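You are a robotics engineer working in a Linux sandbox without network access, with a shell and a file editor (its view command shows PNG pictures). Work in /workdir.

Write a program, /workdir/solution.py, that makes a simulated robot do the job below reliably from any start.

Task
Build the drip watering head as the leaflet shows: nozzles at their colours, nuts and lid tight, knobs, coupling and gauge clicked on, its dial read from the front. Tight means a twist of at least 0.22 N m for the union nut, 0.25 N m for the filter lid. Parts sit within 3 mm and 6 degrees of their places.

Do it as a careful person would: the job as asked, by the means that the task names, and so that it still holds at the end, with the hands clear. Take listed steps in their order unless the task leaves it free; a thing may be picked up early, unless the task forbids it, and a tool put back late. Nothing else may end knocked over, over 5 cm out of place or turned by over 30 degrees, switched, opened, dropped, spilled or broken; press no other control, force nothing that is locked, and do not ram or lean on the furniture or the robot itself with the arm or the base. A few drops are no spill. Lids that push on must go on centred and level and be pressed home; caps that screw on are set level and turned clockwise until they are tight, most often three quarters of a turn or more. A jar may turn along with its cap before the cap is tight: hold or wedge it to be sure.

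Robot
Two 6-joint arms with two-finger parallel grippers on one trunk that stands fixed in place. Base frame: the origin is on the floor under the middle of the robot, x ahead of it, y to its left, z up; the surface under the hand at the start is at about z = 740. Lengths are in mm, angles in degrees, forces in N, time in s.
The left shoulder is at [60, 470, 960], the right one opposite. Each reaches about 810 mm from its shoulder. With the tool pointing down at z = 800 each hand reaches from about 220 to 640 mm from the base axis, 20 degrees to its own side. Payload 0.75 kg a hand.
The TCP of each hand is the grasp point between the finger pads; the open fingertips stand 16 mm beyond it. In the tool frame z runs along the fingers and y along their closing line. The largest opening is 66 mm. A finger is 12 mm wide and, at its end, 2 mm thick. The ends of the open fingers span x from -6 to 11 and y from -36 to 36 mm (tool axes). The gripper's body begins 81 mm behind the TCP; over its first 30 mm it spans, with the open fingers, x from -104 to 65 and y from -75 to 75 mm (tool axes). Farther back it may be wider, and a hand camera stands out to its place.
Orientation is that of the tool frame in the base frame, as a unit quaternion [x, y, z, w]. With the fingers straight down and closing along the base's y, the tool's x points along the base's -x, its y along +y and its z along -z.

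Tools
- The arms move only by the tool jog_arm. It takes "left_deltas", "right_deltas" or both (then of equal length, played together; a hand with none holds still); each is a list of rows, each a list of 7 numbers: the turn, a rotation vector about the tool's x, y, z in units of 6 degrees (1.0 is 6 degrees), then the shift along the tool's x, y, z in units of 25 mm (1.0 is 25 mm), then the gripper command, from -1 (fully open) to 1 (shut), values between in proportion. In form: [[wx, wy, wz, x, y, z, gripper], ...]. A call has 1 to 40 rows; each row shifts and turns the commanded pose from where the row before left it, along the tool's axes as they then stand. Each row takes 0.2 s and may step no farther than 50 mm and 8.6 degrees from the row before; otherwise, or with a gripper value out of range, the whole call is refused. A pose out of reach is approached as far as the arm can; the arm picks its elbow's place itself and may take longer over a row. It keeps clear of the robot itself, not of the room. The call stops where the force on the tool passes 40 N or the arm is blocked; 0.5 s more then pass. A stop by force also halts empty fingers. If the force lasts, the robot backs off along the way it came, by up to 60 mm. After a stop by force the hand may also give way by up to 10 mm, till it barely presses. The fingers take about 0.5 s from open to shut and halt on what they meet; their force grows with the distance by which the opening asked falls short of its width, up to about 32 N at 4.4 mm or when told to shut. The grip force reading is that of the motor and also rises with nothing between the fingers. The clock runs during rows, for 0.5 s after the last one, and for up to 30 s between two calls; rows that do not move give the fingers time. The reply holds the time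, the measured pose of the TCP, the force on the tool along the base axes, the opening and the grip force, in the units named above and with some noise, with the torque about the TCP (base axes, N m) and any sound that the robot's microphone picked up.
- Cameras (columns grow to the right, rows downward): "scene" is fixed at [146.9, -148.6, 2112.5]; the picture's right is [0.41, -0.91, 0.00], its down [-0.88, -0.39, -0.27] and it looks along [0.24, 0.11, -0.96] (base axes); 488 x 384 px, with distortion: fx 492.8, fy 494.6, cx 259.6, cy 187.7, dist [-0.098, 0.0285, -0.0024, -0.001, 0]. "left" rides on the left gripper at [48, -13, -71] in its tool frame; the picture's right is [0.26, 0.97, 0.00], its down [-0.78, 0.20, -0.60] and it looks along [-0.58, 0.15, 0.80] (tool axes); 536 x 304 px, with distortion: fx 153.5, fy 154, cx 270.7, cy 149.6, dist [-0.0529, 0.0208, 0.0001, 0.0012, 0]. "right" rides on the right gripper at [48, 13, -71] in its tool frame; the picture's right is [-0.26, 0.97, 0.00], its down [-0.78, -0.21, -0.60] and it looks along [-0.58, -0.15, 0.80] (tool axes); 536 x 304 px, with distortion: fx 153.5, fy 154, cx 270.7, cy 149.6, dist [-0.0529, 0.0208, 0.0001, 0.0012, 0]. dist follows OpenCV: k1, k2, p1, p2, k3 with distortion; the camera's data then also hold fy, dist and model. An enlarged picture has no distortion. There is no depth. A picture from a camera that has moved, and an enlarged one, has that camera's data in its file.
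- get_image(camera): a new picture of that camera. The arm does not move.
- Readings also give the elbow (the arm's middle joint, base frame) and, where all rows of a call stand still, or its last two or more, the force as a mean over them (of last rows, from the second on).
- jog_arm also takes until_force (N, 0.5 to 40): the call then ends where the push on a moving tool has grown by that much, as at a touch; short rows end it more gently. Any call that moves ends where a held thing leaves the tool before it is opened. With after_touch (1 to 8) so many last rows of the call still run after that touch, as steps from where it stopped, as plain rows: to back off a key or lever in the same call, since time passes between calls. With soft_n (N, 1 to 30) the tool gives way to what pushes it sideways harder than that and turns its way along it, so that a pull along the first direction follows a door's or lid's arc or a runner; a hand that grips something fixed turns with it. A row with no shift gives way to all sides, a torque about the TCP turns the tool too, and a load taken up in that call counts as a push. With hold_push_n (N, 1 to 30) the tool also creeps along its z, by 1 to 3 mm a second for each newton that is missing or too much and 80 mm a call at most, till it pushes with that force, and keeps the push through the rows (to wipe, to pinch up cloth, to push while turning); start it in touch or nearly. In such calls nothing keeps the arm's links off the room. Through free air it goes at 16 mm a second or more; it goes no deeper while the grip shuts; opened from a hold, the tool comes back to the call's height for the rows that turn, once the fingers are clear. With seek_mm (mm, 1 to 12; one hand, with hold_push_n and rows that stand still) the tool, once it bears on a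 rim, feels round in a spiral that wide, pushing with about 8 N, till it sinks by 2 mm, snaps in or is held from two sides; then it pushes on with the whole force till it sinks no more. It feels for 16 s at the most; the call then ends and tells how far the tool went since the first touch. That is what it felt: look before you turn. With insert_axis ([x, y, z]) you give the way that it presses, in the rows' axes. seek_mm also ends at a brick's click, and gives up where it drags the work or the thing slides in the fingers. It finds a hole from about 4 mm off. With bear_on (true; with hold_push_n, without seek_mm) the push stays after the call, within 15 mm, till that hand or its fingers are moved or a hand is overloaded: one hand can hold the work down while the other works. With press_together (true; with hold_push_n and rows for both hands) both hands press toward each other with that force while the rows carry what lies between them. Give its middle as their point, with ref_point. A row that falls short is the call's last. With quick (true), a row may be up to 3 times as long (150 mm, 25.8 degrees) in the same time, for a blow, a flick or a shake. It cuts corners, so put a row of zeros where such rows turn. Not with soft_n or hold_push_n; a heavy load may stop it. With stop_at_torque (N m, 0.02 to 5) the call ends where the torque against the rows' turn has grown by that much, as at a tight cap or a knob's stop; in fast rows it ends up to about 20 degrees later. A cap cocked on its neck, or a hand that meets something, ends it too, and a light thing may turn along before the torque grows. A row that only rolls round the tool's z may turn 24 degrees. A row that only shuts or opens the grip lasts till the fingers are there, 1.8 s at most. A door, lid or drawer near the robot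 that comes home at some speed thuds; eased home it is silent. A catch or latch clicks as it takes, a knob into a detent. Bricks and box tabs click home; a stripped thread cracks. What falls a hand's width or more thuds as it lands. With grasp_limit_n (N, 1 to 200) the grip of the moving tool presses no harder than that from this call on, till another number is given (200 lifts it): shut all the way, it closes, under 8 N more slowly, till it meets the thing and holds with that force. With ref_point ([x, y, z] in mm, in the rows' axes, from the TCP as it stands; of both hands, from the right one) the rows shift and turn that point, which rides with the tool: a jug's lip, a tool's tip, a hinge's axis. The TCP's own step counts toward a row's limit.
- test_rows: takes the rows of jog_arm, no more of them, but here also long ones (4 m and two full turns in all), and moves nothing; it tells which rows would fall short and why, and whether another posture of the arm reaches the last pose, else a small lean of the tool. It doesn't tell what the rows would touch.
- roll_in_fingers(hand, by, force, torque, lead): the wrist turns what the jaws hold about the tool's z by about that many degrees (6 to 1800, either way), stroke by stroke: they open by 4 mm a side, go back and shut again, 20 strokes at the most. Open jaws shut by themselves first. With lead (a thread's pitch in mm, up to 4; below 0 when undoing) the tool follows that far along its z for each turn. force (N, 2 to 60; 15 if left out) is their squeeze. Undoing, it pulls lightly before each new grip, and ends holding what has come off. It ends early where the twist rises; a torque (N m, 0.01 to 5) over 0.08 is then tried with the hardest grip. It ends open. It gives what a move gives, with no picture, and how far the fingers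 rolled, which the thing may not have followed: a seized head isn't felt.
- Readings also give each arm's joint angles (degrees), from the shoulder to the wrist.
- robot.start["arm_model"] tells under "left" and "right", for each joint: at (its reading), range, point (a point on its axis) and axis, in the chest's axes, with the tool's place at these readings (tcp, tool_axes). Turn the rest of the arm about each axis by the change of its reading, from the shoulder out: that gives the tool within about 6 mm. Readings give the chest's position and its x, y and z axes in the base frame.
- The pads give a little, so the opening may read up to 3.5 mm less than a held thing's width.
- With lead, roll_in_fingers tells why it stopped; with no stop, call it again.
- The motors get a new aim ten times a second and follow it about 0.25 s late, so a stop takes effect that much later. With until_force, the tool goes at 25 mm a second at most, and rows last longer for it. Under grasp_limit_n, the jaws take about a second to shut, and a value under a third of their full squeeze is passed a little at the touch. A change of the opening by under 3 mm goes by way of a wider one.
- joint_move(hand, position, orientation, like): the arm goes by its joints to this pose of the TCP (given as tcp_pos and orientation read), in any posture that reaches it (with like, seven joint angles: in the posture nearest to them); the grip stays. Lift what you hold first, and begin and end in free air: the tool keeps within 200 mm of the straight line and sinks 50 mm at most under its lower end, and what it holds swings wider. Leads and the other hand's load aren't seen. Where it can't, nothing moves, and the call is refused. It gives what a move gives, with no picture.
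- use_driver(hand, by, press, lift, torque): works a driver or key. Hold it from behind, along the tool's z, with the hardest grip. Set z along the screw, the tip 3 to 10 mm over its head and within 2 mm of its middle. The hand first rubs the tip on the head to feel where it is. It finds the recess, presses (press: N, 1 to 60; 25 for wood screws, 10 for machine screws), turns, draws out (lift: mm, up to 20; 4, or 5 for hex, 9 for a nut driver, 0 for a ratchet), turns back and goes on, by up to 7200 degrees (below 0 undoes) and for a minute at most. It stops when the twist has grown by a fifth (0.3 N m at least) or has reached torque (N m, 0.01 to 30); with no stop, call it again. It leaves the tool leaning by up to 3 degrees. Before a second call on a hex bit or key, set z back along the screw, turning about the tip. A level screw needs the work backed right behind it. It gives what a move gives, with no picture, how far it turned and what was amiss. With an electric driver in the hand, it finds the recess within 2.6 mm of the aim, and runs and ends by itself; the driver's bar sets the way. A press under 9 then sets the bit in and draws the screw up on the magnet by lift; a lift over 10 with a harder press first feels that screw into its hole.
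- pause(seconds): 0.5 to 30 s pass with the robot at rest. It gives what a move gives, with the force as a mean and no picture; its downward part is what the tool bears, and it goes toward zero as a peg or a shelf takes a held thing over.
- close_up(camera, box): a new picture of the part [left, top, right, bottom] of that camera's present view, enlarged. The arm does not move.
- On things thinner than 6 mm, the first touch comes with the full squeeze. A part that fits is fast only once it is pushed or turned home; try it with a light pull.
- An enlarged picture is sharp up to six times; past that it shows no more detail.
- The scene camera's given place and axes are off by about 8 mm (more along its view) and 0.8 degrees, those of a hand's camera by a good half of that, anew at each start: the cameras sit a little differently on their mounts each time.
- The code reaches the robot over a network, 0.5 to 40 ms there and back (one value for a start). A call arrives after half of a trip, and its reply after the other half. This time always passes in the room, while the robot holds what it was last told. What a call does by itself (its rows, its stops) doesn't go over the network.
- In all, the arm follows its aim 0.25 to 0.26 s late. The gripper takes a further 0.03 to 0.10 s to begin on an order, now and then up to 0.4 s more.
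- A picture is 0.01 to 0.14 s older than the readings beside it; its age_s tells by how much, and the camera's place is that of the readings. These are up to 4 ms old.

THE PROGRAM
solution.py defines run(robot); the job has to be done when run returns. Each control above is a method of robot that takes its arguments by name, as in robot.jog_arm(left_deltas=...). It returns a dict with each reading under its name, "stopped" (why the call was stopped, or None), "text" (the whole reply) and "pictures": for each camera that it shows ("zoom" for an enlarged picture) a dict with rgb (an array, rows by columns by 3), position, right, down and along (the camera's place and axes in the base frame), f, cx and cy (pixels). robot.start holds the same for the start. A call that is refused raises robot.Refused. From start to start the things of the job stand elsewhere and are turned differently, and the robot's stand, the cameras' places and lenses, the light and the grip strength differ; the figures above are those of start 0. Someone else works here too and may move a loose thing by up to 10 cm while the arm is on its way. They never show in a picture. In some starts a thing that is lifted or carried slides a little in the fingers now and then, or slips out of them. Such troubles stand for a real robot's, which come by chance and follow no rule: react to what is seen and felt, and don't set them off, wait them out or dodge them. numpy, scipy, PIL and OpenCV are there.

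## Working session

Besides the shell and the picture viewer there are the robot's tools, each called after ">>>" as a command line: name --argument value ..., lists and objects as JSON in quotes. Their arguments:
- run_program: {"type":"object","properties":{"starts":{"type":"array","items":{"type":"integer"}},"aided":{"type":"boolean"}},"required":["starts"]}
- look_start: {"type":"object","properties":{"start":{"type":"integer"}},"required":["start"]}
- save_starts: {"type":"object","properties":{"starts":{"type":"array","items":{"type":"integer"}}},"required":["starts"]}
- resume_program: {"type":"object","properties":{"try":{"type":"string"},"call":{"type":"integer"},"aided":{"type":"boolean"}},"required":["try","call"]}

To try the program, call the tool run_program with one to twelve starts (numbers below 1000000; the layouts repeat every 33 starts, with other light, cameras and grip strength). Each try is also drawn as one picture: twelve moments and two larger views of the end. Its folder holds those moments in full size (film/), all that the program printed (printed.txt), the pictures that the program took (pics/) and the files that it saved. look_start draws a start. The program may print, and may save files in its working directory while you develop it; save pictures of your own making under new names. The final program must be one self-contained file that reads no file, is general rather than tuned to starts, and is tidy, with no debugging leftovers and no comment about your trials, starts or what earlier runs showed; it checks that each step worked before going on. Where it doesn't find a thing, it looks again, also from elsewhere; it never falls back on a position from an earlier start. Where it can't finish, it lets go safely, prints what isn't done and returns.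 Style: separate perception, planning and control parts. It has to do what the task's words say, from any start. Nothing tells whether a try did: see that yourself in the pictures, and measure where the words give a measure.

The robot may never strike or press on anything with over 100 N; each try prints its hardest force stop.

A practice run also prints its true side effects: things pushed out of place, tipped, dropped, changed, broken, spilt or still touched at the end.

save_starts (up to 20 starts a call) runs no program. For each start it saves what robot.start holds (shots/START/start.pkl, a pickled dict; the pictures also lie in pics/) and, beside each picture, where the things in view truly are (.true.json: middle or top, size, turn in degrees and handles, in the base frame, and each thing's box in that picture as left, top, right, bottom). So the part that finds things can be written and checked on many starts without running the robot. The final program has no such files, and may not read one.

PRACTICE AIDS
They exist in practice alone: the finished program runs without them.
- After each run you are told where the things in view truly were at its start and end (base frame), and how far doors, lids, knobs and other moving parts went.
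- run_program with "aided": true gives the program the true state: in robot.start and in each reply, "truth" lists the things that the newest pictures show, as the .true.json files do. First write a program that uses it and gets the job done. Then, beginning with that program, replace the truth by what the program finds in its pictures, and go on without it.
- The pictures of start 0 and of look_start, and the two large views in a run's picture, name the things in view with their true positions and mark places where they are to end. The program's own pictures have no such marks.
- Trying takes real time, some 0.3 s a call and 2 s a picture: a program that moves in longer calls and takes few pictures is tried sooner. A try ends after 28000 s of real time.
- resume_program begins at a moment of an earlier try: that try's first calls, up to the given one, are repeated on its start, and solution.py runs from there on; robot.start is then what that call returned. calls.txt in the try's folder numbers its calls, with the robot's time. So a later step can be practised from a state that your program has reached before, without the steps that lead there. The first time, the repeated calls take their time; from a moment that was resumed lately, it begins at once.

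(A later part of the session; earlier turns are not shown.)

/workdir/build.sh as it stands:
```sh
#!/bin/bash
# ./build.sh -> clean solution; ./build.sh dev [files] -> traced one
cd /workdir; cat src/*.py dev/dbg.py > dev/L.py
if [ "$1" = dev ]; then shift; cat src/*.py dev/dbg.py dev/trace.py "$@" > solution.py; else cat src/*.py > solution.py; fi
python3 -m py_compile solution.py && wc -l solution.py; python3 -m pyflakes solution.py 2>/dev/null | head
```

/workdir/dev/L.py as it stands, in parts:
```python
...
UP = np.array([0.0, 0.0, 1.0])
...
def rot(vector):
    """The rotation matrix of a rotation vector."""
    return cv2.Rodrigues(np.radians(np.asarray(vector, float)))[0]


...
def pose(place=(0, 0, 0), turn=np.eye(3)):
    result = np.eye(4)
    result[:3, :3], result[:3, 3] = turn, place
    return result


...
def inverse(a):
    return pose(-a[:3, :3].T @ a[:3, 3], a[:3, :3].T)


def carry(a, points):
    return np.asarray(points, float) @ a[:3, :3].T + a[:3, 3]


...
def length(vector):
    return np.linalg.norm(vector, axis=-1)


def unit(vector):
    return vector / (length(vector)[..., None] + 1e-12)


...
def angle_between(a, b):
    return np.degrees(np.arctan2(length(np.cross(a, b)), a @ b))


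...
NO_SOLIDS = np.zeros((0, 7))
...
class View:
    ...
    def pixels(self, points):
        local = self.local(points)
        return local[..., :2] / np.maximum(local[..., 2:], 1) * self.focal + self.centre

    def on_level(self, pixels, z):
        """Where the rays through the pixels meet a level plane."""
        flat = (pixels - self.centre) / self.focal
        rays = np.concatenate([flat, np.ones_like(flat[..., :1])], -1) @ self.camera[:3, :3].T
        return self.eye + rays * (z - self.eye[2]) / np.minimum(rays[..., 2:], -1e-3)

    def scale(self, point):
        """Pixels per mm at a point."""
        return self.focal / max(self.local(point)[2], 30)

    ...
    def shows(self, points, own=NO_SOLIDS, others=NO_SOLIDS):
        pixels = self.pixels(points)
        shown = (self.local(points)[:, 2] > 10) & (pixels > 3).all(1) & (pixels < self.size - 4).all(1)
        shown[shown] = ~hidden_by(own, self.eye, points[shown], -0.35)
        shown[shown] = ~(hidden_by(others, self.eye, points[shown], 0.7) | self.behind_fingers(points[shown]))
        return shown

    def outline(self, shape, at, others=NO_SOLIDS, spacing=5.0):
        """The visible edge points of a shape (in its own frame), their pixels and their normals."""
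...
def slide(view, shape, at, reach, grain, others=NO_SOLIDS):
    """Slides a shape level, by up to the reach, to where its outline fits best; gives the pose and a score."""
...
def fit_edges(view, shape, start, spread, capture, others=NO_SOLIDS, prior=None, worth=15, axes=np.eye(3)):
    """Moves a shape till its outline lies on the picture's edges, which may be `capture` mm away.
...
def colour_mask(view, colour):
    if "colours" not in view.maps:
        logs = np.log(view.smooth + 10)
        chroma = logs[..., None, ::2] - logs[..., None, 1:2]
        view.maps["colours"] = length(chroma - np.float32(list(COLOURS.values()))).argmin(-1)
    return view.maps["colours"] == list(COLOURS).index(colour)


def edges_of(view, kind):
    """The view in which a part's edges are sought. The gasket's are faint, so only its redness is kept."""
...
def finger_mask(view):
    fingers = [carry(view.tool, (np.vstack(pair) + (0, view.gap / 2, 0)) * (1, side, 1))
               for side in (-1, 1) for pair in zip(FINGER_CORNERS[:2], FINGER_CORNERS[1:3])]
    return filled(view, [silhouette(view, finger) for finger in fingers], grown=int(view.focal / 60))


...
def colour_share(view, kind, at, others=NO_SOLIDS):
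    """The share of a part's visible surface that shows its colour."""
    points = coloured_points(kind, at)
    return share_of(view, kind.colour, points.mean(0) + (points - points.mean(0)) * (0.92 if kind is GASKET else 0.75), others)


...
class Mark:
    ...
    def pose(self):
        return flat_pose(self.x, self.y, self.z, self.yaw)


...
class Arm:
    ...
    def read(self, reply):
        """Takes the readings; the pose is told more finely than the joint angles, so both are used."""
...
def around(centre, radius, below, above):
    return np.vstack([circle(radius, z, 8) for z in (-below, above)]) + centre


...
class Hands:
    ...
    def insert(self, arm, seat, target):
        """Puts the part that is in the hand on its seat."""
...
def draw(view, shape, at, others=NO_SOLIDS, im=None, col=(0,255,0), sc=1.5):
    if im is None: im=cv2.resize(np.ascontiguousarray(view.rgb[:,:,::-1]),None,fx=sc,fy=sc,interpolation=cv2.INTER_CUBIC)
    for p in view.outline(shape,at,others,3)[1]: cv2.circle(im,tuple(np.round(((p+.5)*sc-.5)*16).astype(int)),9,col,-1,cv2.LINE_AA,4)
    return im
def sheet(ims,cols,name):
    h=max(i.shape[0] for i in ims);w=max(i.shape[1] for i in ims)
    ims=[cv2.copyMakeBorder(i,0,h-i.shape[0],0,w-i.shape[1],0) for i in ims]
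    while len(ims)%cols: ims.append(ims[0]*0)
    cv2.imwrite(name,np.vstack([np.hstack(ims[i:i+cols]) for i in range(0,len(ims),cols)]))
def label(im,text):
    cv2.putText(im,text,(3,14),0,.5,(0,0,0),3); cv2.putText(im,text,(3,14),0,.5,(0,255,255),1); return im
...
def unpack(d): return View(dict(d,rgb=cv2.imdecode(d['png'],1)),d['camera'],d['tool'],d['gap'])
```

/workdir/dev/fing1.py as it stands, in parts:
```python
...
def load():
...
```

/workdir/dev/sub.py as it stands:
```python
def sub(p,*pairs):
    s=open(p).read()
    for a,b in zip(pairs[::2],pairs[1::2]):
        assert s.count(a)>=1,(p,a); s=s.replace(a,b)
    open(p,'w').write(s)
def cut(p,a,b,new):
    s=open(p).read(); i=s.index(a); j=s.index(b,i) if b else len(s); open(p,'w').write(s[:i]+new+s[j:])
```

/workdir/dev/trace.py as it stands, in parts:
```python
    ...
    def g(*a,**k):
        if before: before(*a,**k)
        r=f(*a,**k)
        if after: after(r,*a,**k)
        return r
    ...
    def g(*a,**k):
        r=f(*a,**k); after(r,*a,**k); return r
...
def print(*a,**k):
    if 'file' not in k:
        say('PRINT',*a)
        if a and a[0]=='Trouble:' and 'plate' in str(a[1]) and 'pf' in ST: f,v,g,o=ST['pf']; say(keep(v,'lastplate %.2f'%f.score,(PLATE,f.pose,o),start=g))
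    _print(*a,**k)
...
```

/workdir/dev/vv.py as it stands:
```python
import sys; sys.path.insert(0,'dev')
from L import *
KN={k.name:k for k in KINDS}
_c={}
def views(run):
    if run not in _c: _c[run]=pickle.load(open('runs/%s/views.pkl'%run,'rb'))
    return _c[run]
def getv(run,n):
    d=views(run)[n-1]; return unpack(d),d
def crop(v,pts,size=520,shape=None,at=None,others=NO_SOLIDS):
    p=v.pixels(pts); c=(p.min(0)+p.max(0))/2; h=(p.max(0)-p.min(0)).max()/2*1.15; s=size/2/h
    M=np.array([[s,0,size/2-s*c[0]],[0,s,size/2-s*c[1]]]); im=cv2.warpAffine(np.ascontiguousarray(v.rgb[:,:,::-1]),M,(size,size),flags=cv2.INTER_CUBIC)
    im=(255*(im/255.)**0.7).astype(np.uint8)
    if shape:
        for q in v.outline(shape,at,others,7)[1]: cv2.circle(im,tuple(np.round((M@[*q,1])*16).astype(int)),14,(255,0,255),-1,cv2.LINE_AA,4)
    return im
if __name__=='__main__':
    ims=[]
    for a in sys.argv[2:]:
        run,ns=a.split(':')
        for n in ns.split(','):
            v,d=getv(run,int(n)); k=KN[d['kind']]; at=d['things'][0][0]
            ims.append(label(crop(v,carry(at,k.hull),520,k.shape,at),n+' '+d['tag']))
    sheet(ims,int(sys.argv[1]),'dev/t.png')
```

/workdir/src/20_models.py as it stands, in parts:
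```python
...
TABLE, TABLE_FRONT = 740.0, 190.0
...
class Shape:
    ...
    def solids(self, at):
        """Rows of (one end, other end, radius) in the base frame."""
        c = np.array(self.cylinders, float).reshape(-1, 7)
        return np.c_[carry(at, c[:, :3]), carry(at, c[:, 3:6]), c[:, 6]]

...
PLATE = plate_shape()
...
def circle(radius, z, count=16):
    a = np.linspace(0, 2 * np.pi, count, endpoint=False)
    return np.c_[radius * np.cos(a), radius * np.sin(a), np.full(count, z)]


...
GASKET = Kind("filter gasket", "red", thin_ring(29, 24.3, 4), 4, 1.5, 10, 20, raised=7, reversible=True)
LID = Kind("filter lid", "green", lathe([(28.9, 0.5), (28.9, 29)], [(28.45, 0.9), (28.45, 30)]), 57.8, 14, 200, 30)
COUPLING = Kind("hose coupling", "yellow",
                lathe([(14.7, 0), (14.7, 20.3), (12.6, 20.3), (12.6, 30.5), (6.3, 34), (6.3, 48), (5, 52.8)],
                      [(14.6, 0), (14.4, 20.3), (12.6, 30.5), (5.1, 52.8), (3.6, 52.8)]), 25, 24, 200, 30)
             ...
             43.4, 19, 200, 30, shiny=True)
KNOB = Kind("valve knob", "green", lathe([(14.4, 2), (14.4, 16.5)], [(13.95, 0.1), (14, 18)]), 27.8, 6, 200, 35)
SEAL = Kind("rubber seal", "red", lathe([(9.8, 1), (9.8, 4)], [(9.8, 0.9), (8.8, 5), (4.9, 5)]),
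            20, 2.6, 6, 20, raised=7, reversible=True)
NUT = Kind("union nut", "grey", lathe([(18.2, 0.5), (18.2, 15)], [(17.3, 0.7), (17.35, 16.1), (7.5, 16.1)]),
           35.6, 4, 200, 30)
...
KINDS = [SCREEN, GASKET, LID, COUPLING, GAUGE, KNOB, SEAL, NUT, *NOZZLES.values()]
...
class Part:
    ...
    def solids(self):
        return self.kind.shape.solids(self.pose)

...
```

View /workdir/dev/t.png

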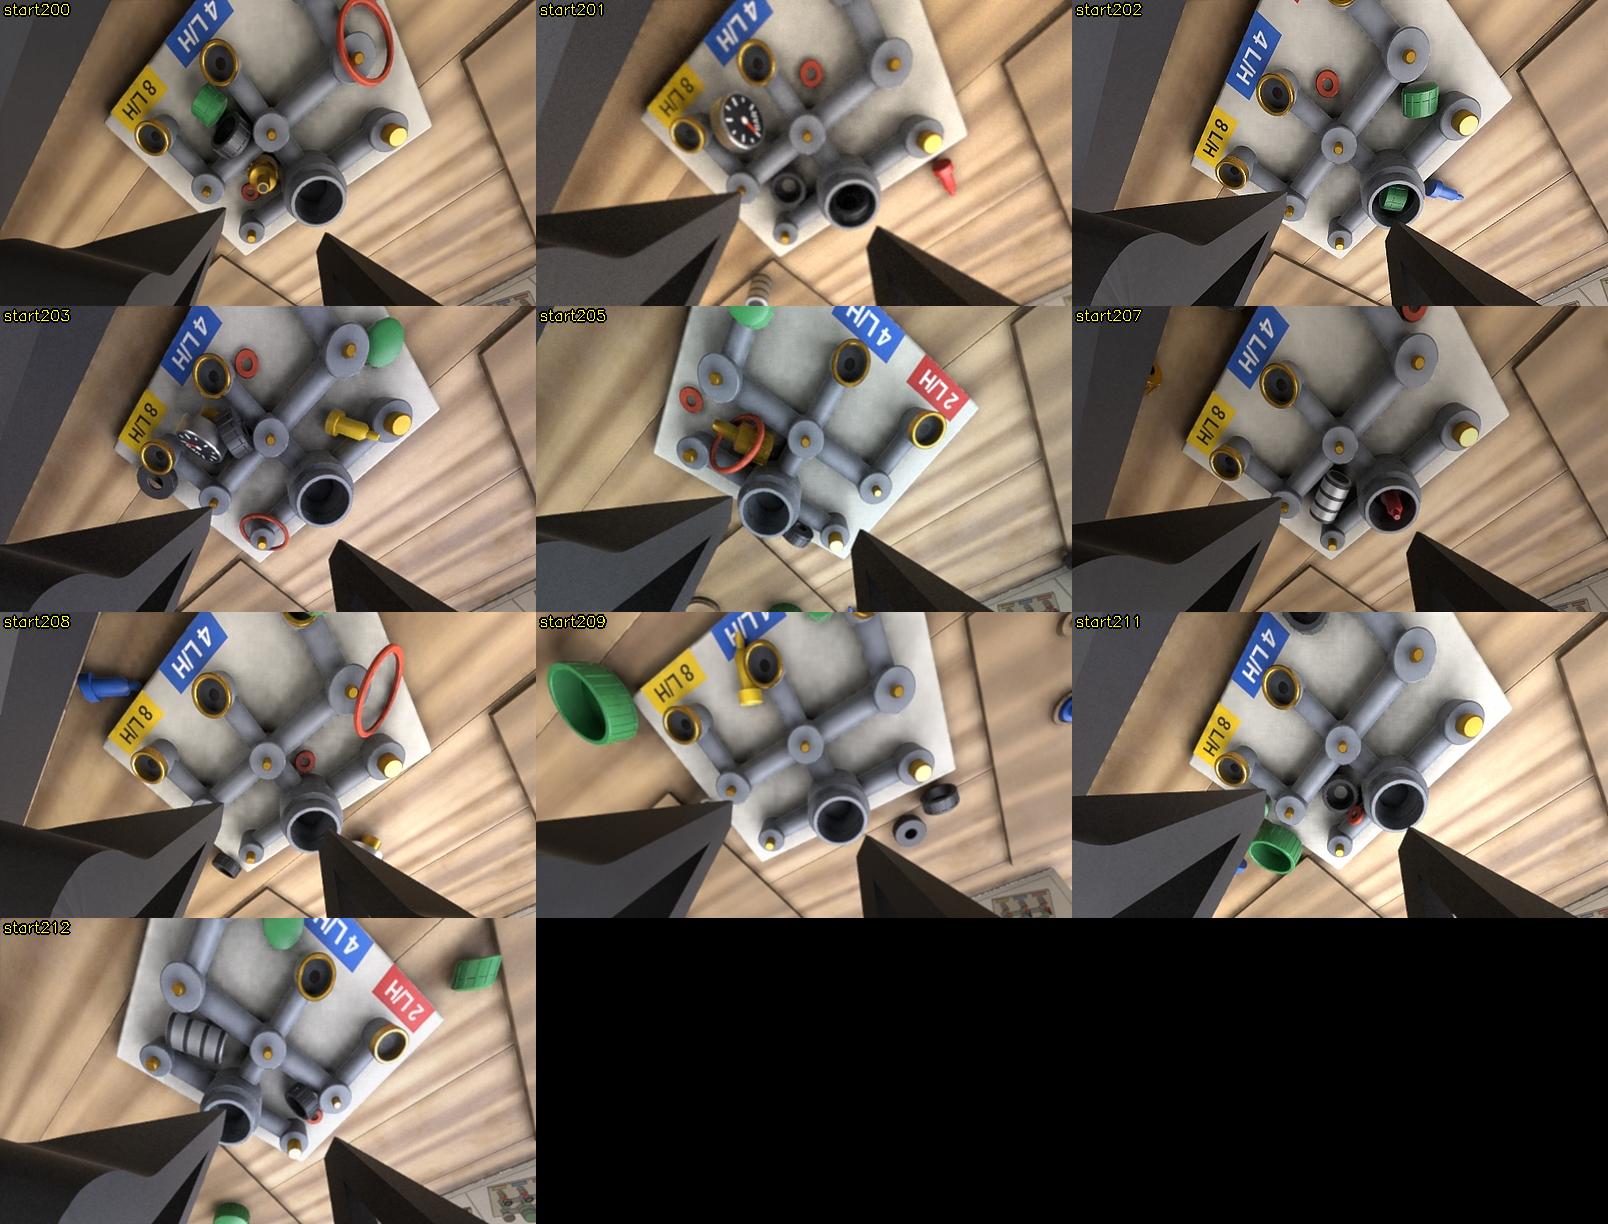

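```bash
cd /workdir; cat > dev/f0.py <<'E'
import sys; sys.path.insert(0,'dev')
from L import *
import glob
D={f[14:17]:pickle.load(open(f,'rb')) for f in sorted(glob.glob('runs/033*/drops.pkl'))}
def fallen(s):
    d=D[s]; P=d['views'][0]['plate']; out=[]
    for t in d['truth']:
        c=carry(inverse(P),t['centre'])
        if t['name']!='manifold plate' and (abs(c[:2])<(175,160)).all() and not (c[2]>10 and (abs(c[:2])>(122,102)).any() and t['tilt']<2): out.append((t['name'],np.array(t['centre']),t['tilt'],t['yaw'],c))
    return out
if __name__=='__main__':
    print(D['200']['truth'][1])
    for s in D: print(s,[v['vp'] for v in D[s]['views'] if v['tile'] is None],['%s %s t%d'%(n.split()[-1],c.round().astype(int),t) for n,_,t,_,c in fallen(s)])
E
python3 dev/f0.py
```

```text
{'name': 'rubber seal', 'centre': [440.0, 400.0, 757.0], 'size': [20.0, 20.0, 5.0], 'yaw': -90.0, 'tilt': 0, 'foot_top_z': [755.0, 760.0]}
200 [0, 1, 2, 3] ['seal [56 34 19] t0', 'gasket [-92  -2  37] t39', 'knob [-115  -50   27] t0', 'nut [ 31 -20  36] t114', 'knob [ 30 -48  31] t85']
201 [0, 1, 2, 3] ['nozzle [-90 129   9] t98', 'seal [-27 -35  19] t0', 'nut [ 1 61 61] t131', 'nut [49 28 24] t180']
202 [0, 1, 2, 3] ['nozzle [-27 134   9] t98', 'seal [-25 -32  19] t0', 'knob [-66  33  31] t85', 'nut [-99 -92  25] t180', 'knob [ 0 66 57] t90']
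203 [0, 1, 2, 3] ['seal [-25 -51  18] t0', 'nozzle [-55  46  38] t53', 'gasket [75 64 30] t26', 'nut [ 16 -26  46] t90', 'nut [108 -54  24] t0', 'knob [-105   16   27] t0']
205 [0, 1, 2, 3] ['seal [101  33  19] t0', 'gasket [51 35 47] t121', 'nut [-41  87  35] t90', 'knob [ 73 -51  69] t0']
207 [0, 1, 2, 3] ['nozzle [-3 72 65] t0', 'seal [-101  -18   17] t0', 'screen [46 37 29] t90', 'nut [-158 -100    7] t180', 'nut [ -17 -123    7] t180']
208 [0, 1, 2, 3] ['nozzle [  72 -126    7] t98', 'seal [-21  22  18] t0', 'nut [132  65  16] t139', 'gauge [-18 154  18] t54']
209 [0, 1, 2, 3] ['seal [-102  -62   18] t0', 'nozzle [ 20 -69  24] t98', 'screen [143  13  26] t101', 'nut [-96 118  18] t90', 'nut [-57 146   8] t0', 'knob [-52 -79  26] t180', 'lid [ 147 -111   23] t161']
211 [0, 1, 2, 3] ['seal [41 56 39] t116', 'nut [-52 -78  25] t180', 'nut [38 32 25] t180', 'knob [105 -27  26] t0', 'lid [139  19  24] t158']
212 [0, 1, 2, 3] ['seal [-82  37  18] t180', 'screen [59 32 30] t90', 'nut [-54  25  35] t121', 'knob [-107 -132   15] t85', 'knob [ 38 -70  26] t0']
```

```bash
cd /workdir; cat > dev/f1.py <<'E'
from f0 import *
from vv import crop
def best_view(s,c,vp):
    vs=[v for v in D[s]['views'] if v['vp']==vp and v['tile'] is not None]
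    return unpack(min(vs,key=lambda v:length((carry(v['plate'],v['tile'])-c)[:2])))
if __name__=='__main__':
    ims=[]
    for s,k in [('209',5),('209',6),('211',4),('202',3),('201',3),('207',3),('202',2),('200',4),('208',3),('212',2),('203',3),('209',3)]:
        n,c,t,y,l=fallen(s)[k]
        for vp in (0,1):
            ims.append(label(crop(best_view(s,c,vp),around(c,30,15,15),260),'%s %s %d'%(s,n.split()[-1],t)))
    sheet(ims,6,'dev/t.png')
E
cd dev; sed -i "s#glob.glob('runs#glob.glob('/workdir/runs#; s#f\[14:17\]#f[23:26]#" f0.py; cd ..; PYTHONPATH=dev python3 dev/f1.py
```

```text
Traceback (most recent call last):
  File "/workdir/dev/f1.py", line 1, in <module>
    from f0 import *
  File "/workdir/dev/f0.py", line 2, in <module>
    from L import *
  File "/workdir/dev/L.py", line 13, in <module>
    import cv2
ModuleNotFoundError: No module named 'cv2'
```

View /workdir/dev/t.png

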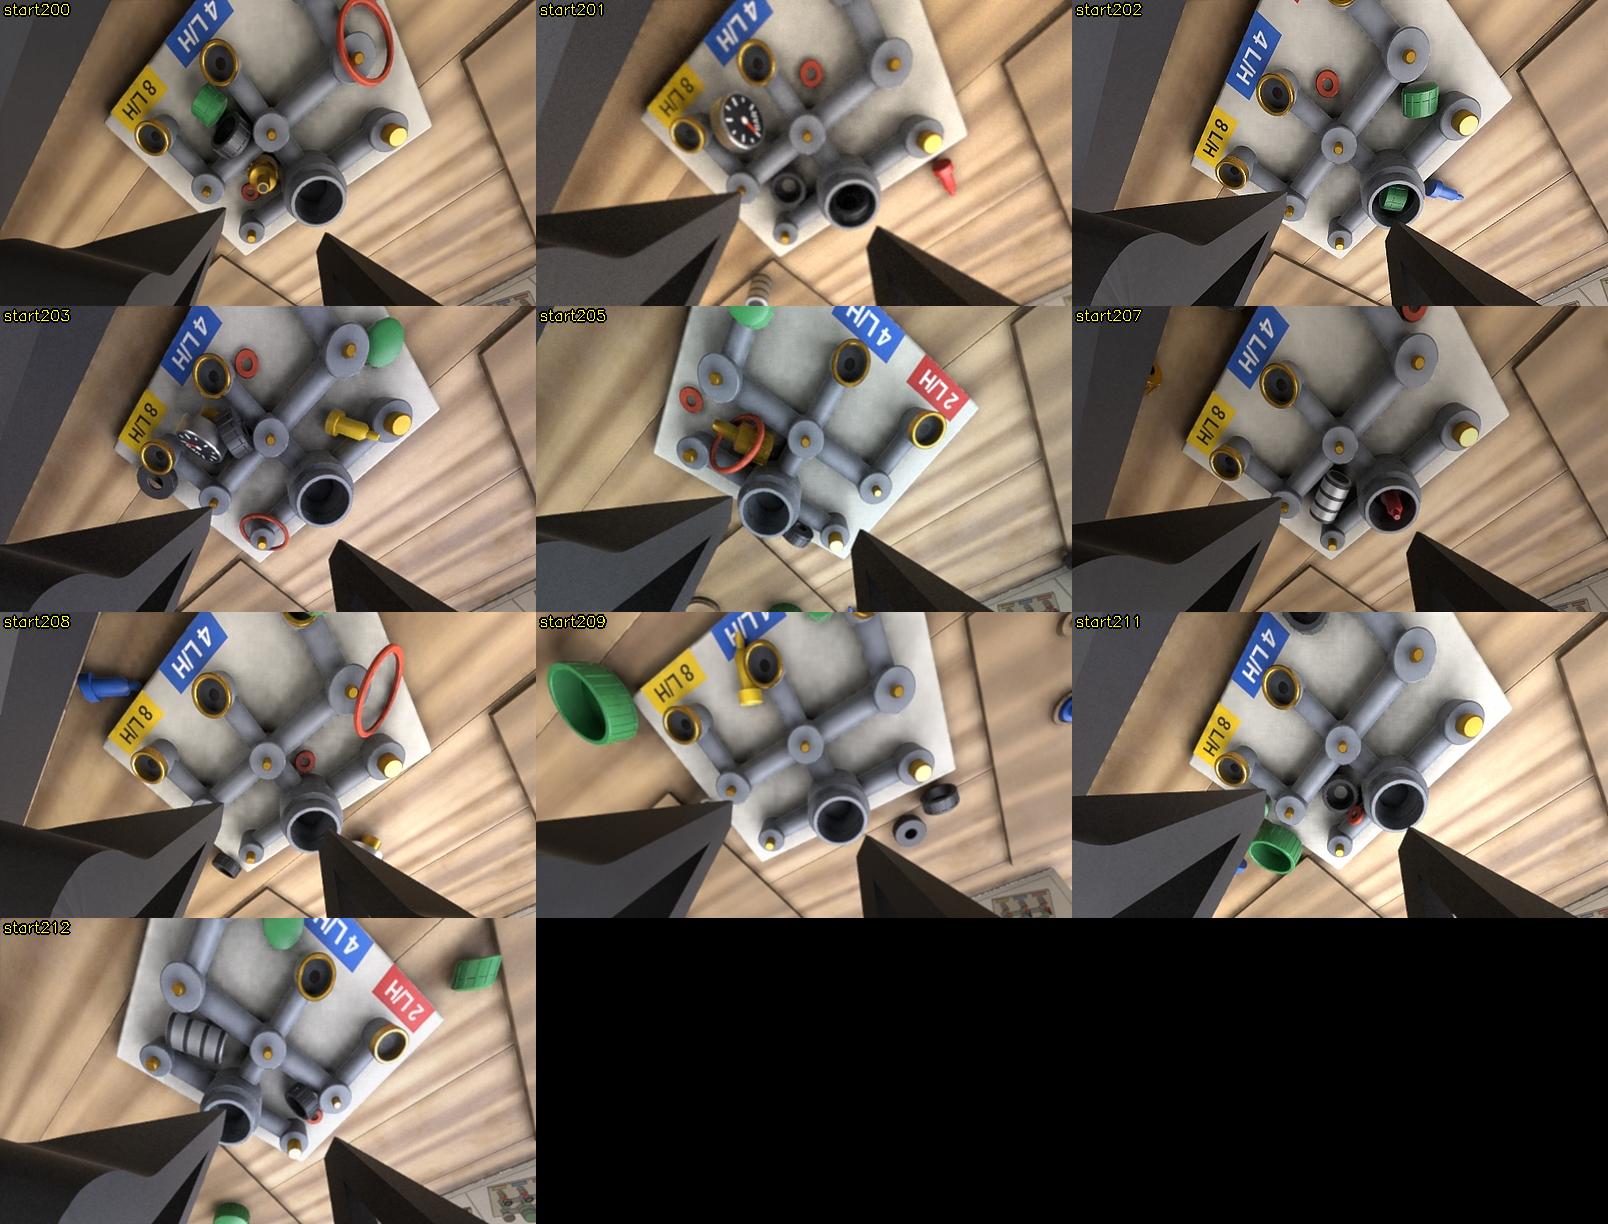

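```bash
cd /workdir; python3 dev/f1.py
```

```text
(no output)
```

View /workdir/dev/t.png

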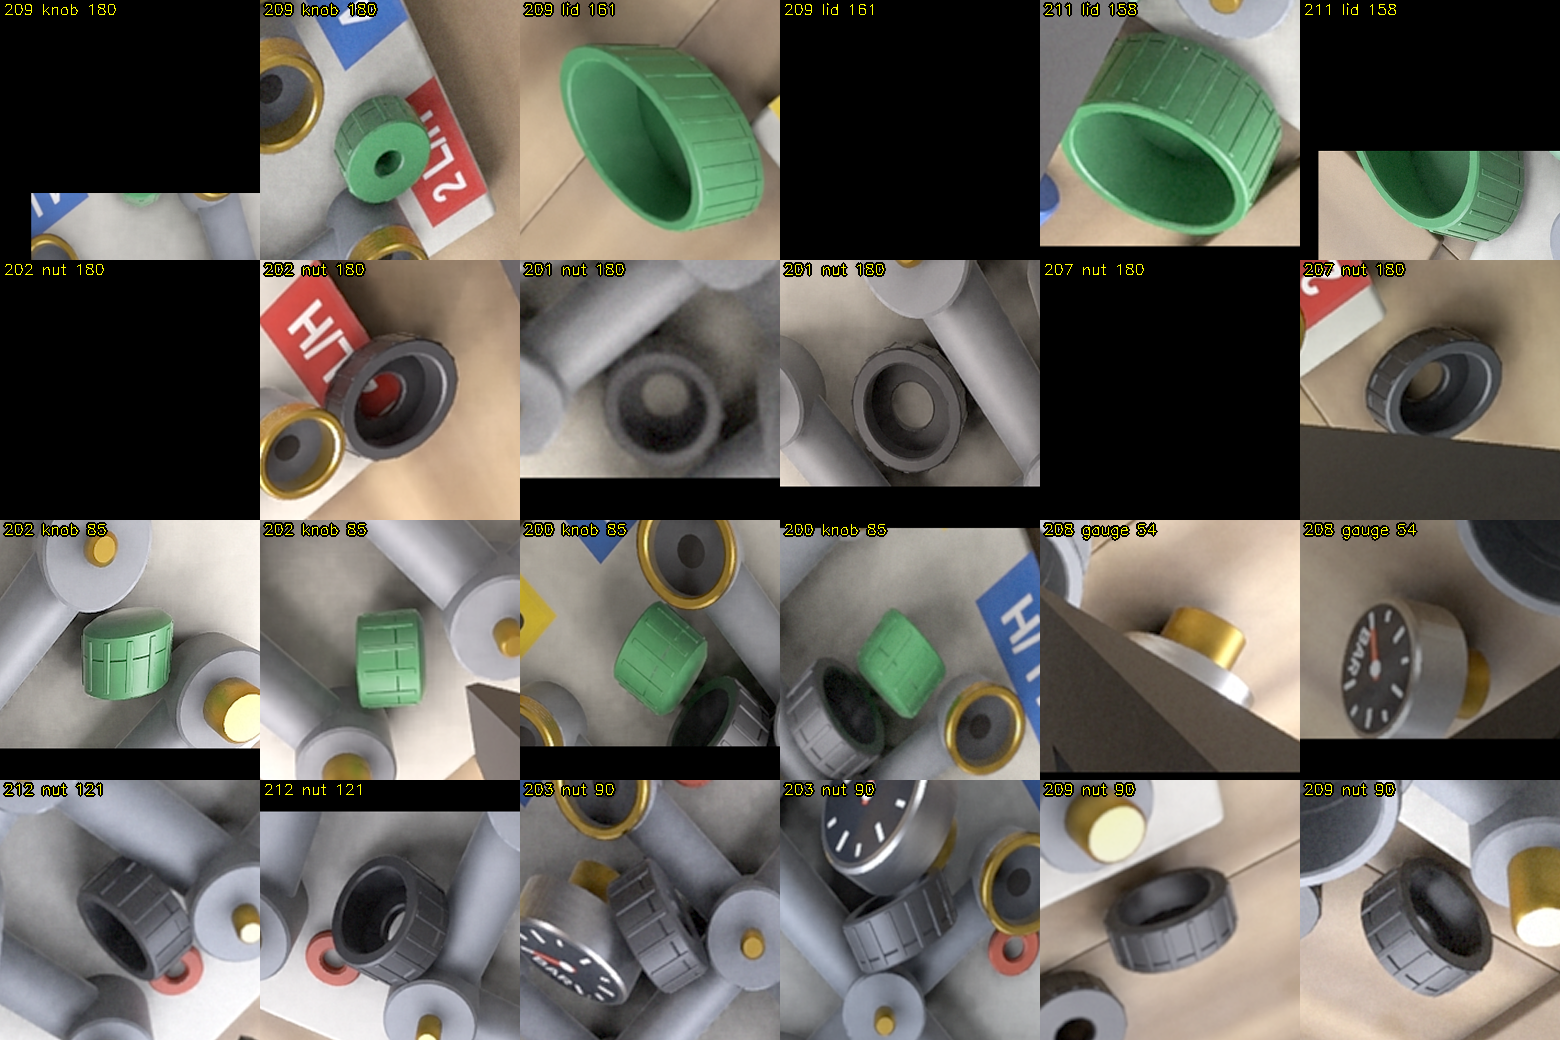

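```bash
cd /workdir; cat > /tmp/e.py <<'E'
exec(open('dev/sub.py').read())
sub('src/20_models.py','[(28.45, 0.9), (28.45, 30)]','[(24.3, 0.5), (28.45, 0.9), (28.45, 30)]',
 '[(13.95, 0.1), (14, 18)]','[(4, 0.1), (13.95, 0.1), (14, 18)]',
 '[(17.3, 0.7), (17.35, 16.1), (7.5, 16.1)]','[(13.4, 0.5), (17.3, 0.7), (17.35, 16.1), (7.5, 16.1)]')
E
python3 /tmp/e.py; ./build.sh dev >/dev/null
cat > dev/f2.py <<'E'
from f1 import *
KN={k.name:k for k in KINDS}; KN['drip coupling']=COUPLING
def all_attitudes(kind):
    step = np.degrees(7 / max(kind.radius, kind.height / 2))
    last = 90 if kind.reversible else 180
    for tilt in np.linspace(0, last, round(90 / step) * last // 90 + 1):
        for yaw in np.linspace(0, 360, max(1, round(360 / step * np.sin(np.radians(tilt)))), endpoint=False):
            yield rot(UP * yaw) @ rot((0, tilt, 0))
def attend(view, mask):
    v=copy.copy(view); v.maps={}; base=view.direction_maps
    def dm(shrink):
        if shrink not in v.maps:
            m=base(shrink); v.maps[shrink]=m*cv2.resize(mask.astype(np.float32),m.shape[:0:-1],interpolation=cv2.INTER_AREA)
        return v.maps[shrink]
    v.direction_maps=dm; return v
def fit_free(view,kind,start,others,capture=3):
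    e=edges_of(view,kind)
    ray=unit(start[:3,3]-view.eye); a=unit(np.cross(ray,(1,0.1,0))); axes=np.column_stack([a,np.cross(ray,a),ray])
    fit=fit_edges(e,kind.shape,start,[6,6,12,15,15,15],capture,others,worth=25,axes=axes)
    fit.score*=min(1,colour_share(view,kind,fit.pose,others)/0.6)
    return fit
def worth(view,kind,fit):
    full=len(view.outline(kind.shape,fit.pose)[0])
    return fit.score*min(1,fit.points/max(full,1)/0.7)
def find_fallen(view,kind,P,centres,K=10,reach=45,supp=True):
    others=PLATE.solids(P)
    mask=cv2.dilate(colour_mask(view,kind.colour).astype(np.uint8),np.ones((5,5)))&~finger_mask(view)
    if supp:
        for p in view.outline(PLATE,P,NO_SOLIDS,2)[1]: cv2.circle(mask,tuple(p.round().astype(int)),2,0,-1)
    e=attend(edges_of(view,kind),mask); g=[]
    for c in centres:
        for z in (15,32,52):
            for R in all_attitudes(kind):
                m=view.on_level(view.pixels(c),TABLE+z)
                g.append(slide(e,kind.shape,pose(m-R@kind.middle,R),reach,1.3))
    g.sort(key=lambda t:-t[1]); chosen=[]
    for at,s in g:
        px=view.pixels(carry(at,kind.middle))
        if sum(length(px-q)<kind.radius*view.scale(at[:3,3])*0.6 for _,q,_ in chosen)<5: chosen.append((at,px,s))
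        if len(chosen)>=K*2: break
    fits=[fit_free(view,kind,at,others) for at,_,_ in chosen]
    for f,(_,_,s) in zip(fits,chosen): f.raw=s; f.w=worth(view,kind,f)
    return sorted(fits,key=lambda f:-f.w)
if __name__=='__main__':
  ims=[]
  for s in sys.argv[1].split(','):
    for n,c,t,y,l in fallen(s):
        kind=KN[n]; P=D[s]['views'][0]['plate']
        if length(l[:2]-(0,65.7))<20: continue
        res=[]
        for vp in (0,1):
            v=best_view(s,c,vp)
            if not v.shows(around(c,kind.radius,5,5)).all(): res.append('-'); continue
            t0=time.time(); rng=np.random.default_rng(int(s)+vp)
            cs=[v.on_level(np.array([x,y],float),TABLE+25) for x in (110,268,426) for y in (85,219)]
            fits=find_fallen(v,kind,P,cs)
            def err(f): 
                d=carry(f.pose,kind.middle)-c; ray=unit(c-v.eye); return length(d-ray*(d@ray)),d@ray
            k=next((i for i,f in enumerate(fits) if err(f)[0]<5),None)
            if k is None: res.append('MISS best %.2f'%fits[0].w)
            else:
                f=fits[k]; other=next((g.w for g in fits if err(g)[0]>=5),0)
                res.append('#%d %.2f(%.2f) raw %.2f e %.1f/%.1f tilt %d'%(k,f.w,other,f.raw,*err(f),angle_between(f.pose[:3,2],UP)))
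            ims.append(label(draw(v,kind.shape,fits[0].pose,PLATE.solids(P),sc=.75),'%s %s %.2f'%(s,n,fits[0].w)))
        print(s,n,l.round(),'t%d'%t,' | '.join(res),'%.1fs'%(time.time()-t0),flush=True)
  sheet(ims,4,'dev/t%s.png'%sys.argv[2])
E
export OMP_NUM_THREADS=1 OPENBLAS_NUM_THREADS=1; (python3 dev/f2.py 200,201,202,203,205 a > /tmp/a.txt 2>&1 & python3 dev/f2.py 207,208,209,211,212 b > /tmp/b.txt 2>&1; wait); cat /tmp/a.txt /tmp/b.txt
```

```text
200 rubber seal [56. 34. 19.] t0 #0 0.69(0.55) raw 0.20 e 2.9/-10.0 tilt 1 | #0 0.75(0.68) raw 0.25 e 4.2/-11.7 tilt 2 0.5s
200 filter gasket [-92.  -2.  37.] t39 - | - 0.6s
200 valve knob [-115.  -50.   27.] t0 - | #1 0.78(0.81) raw 0.18 e 3.1/-14.7 tilt 17 1.2s
200 union nut [ 31. -20.  36.] t114 #3 0.66(0.69) raw 0.21 e 4.6/19.0 tilt 86 | MISS best 0.88 2.2s
200 valve knob [ 30. -48.  31.] t85 #0 0.67(0.55) raw 0.15 e 2.6/1.6 tilt 99 | #0 0.58(0.50) raw 0.19 e 1.8/-14.0 tilt 91 1.6s
201 red nozzle [-90. 129.   9.] t98 #19 0.13(0.81) raw 0.18 e 2.8/-11.1 tilt 160 | #1 0.68(0.77) raw 0.21 e 3.2/-12.3 tilt 91 3.9s
201 rubber seal [-27. -35.  19.] t0 #2 0.77(0.80) raw 0.30 e 4.8/-13.3 tilt 5 | #3 0.81(0.83) raw 0.29 e 4.6/-32.4 tilt 9 0.7s
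201 union nut [49. 28. 24.] t180 #0 0.95(0.64) raw 0.28 e 4.8/3.3 tilt 171 | #0 0.78(0.75) raw 0.30 e 4.7/-6.9 tilt 177 2.0s
202 blue nozzle [-27. 134.   9.] t98 #0 0.93(0.62) raw 0.17 e 1.6/-16.7 tilt 104 | - 3.2s
202 rubber seal [-25. -32.  19.] t0 #0 0.91(0.37) raw 0.28 e 0.9/1.1 tilt 1 | #0 0.86(0.62) raw 0.15 e 3.0/-6.4 tilt 8 0.7s
202 valve knob [-66.  33.  31.] t85 #0 0.93(0.52) raw 0.10 e 0.4/4.9 tilt 84 | #0 0.70(0.39) raw 0.14 e 2.0/-19.5 tilt 87 1.3s
202 union nut [-99. -92.  25.] t180 - | #0 0.90(0.86) raw 0.27 e 2.4/-6.8 tilt 177 2.2s
203 rubber seal [-25. -51.  18.] t0 #0 0.73(0.45) raw 0.29 e 4.8/0.1 tilt 0 | #3 0.75(0.88) raw 0.22 e 3.9/-6.7 tilt 7 0.6s
203 yellow nozzle [-55.  46.  38.] t53 #4 0.70(0.77) raw 0.17 e 4.0/-4.3 tilt 83 | - 3.7s
203 filter gasket [75. 64. 30.] t26 #0 0.79(0.15) raw 0.21 e 4.0/-1.3 tilt 25 | #0 0.66(0.41) raw 0.23 e 2.8/-5.0 tilt 26 3.2s
203 union nut [ 16. -26.  46.] t90 MISS best 0.88 | MISS best 0.82 1.9s
203 union nut [108. -54.  24.] t0 #0 0.91(0.61) raw 0.21 e 3.8/-6.6 tilt 3 | - 1.8s
203 valve knob [-105.   16.   27.] t0 - | - 1.9s
205 rubber seal [101.  33.  19.] t0 #7 0.80(0.96) raw 0.26 e 1.4/-6.8 tilt 3 | - 0.6s
205 filter gasket [51. 35. 47.] t121 - | - 0.6s
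205 union nut [-41.  87.  35.] t90 MISS best 0.58 | MISS best 0.68 1.8s
205 valve knob [ 73. -51.  69.] t0 - | #0 0.80(0.36) raw 0.09 e 1.0/3.4 tilt 179 1.2s
Traceback (most recent call last):
  File "/workdir/dev/f2.py", line 65, in <module>
    print(s,n,l.round(),'t%d'%t,' | '.join(res),'%.1fs'%(time.time()-t0),flush=True)
                                                                     ^^
NameError: name 't0' is not defined. Did you mean: 't'?
```

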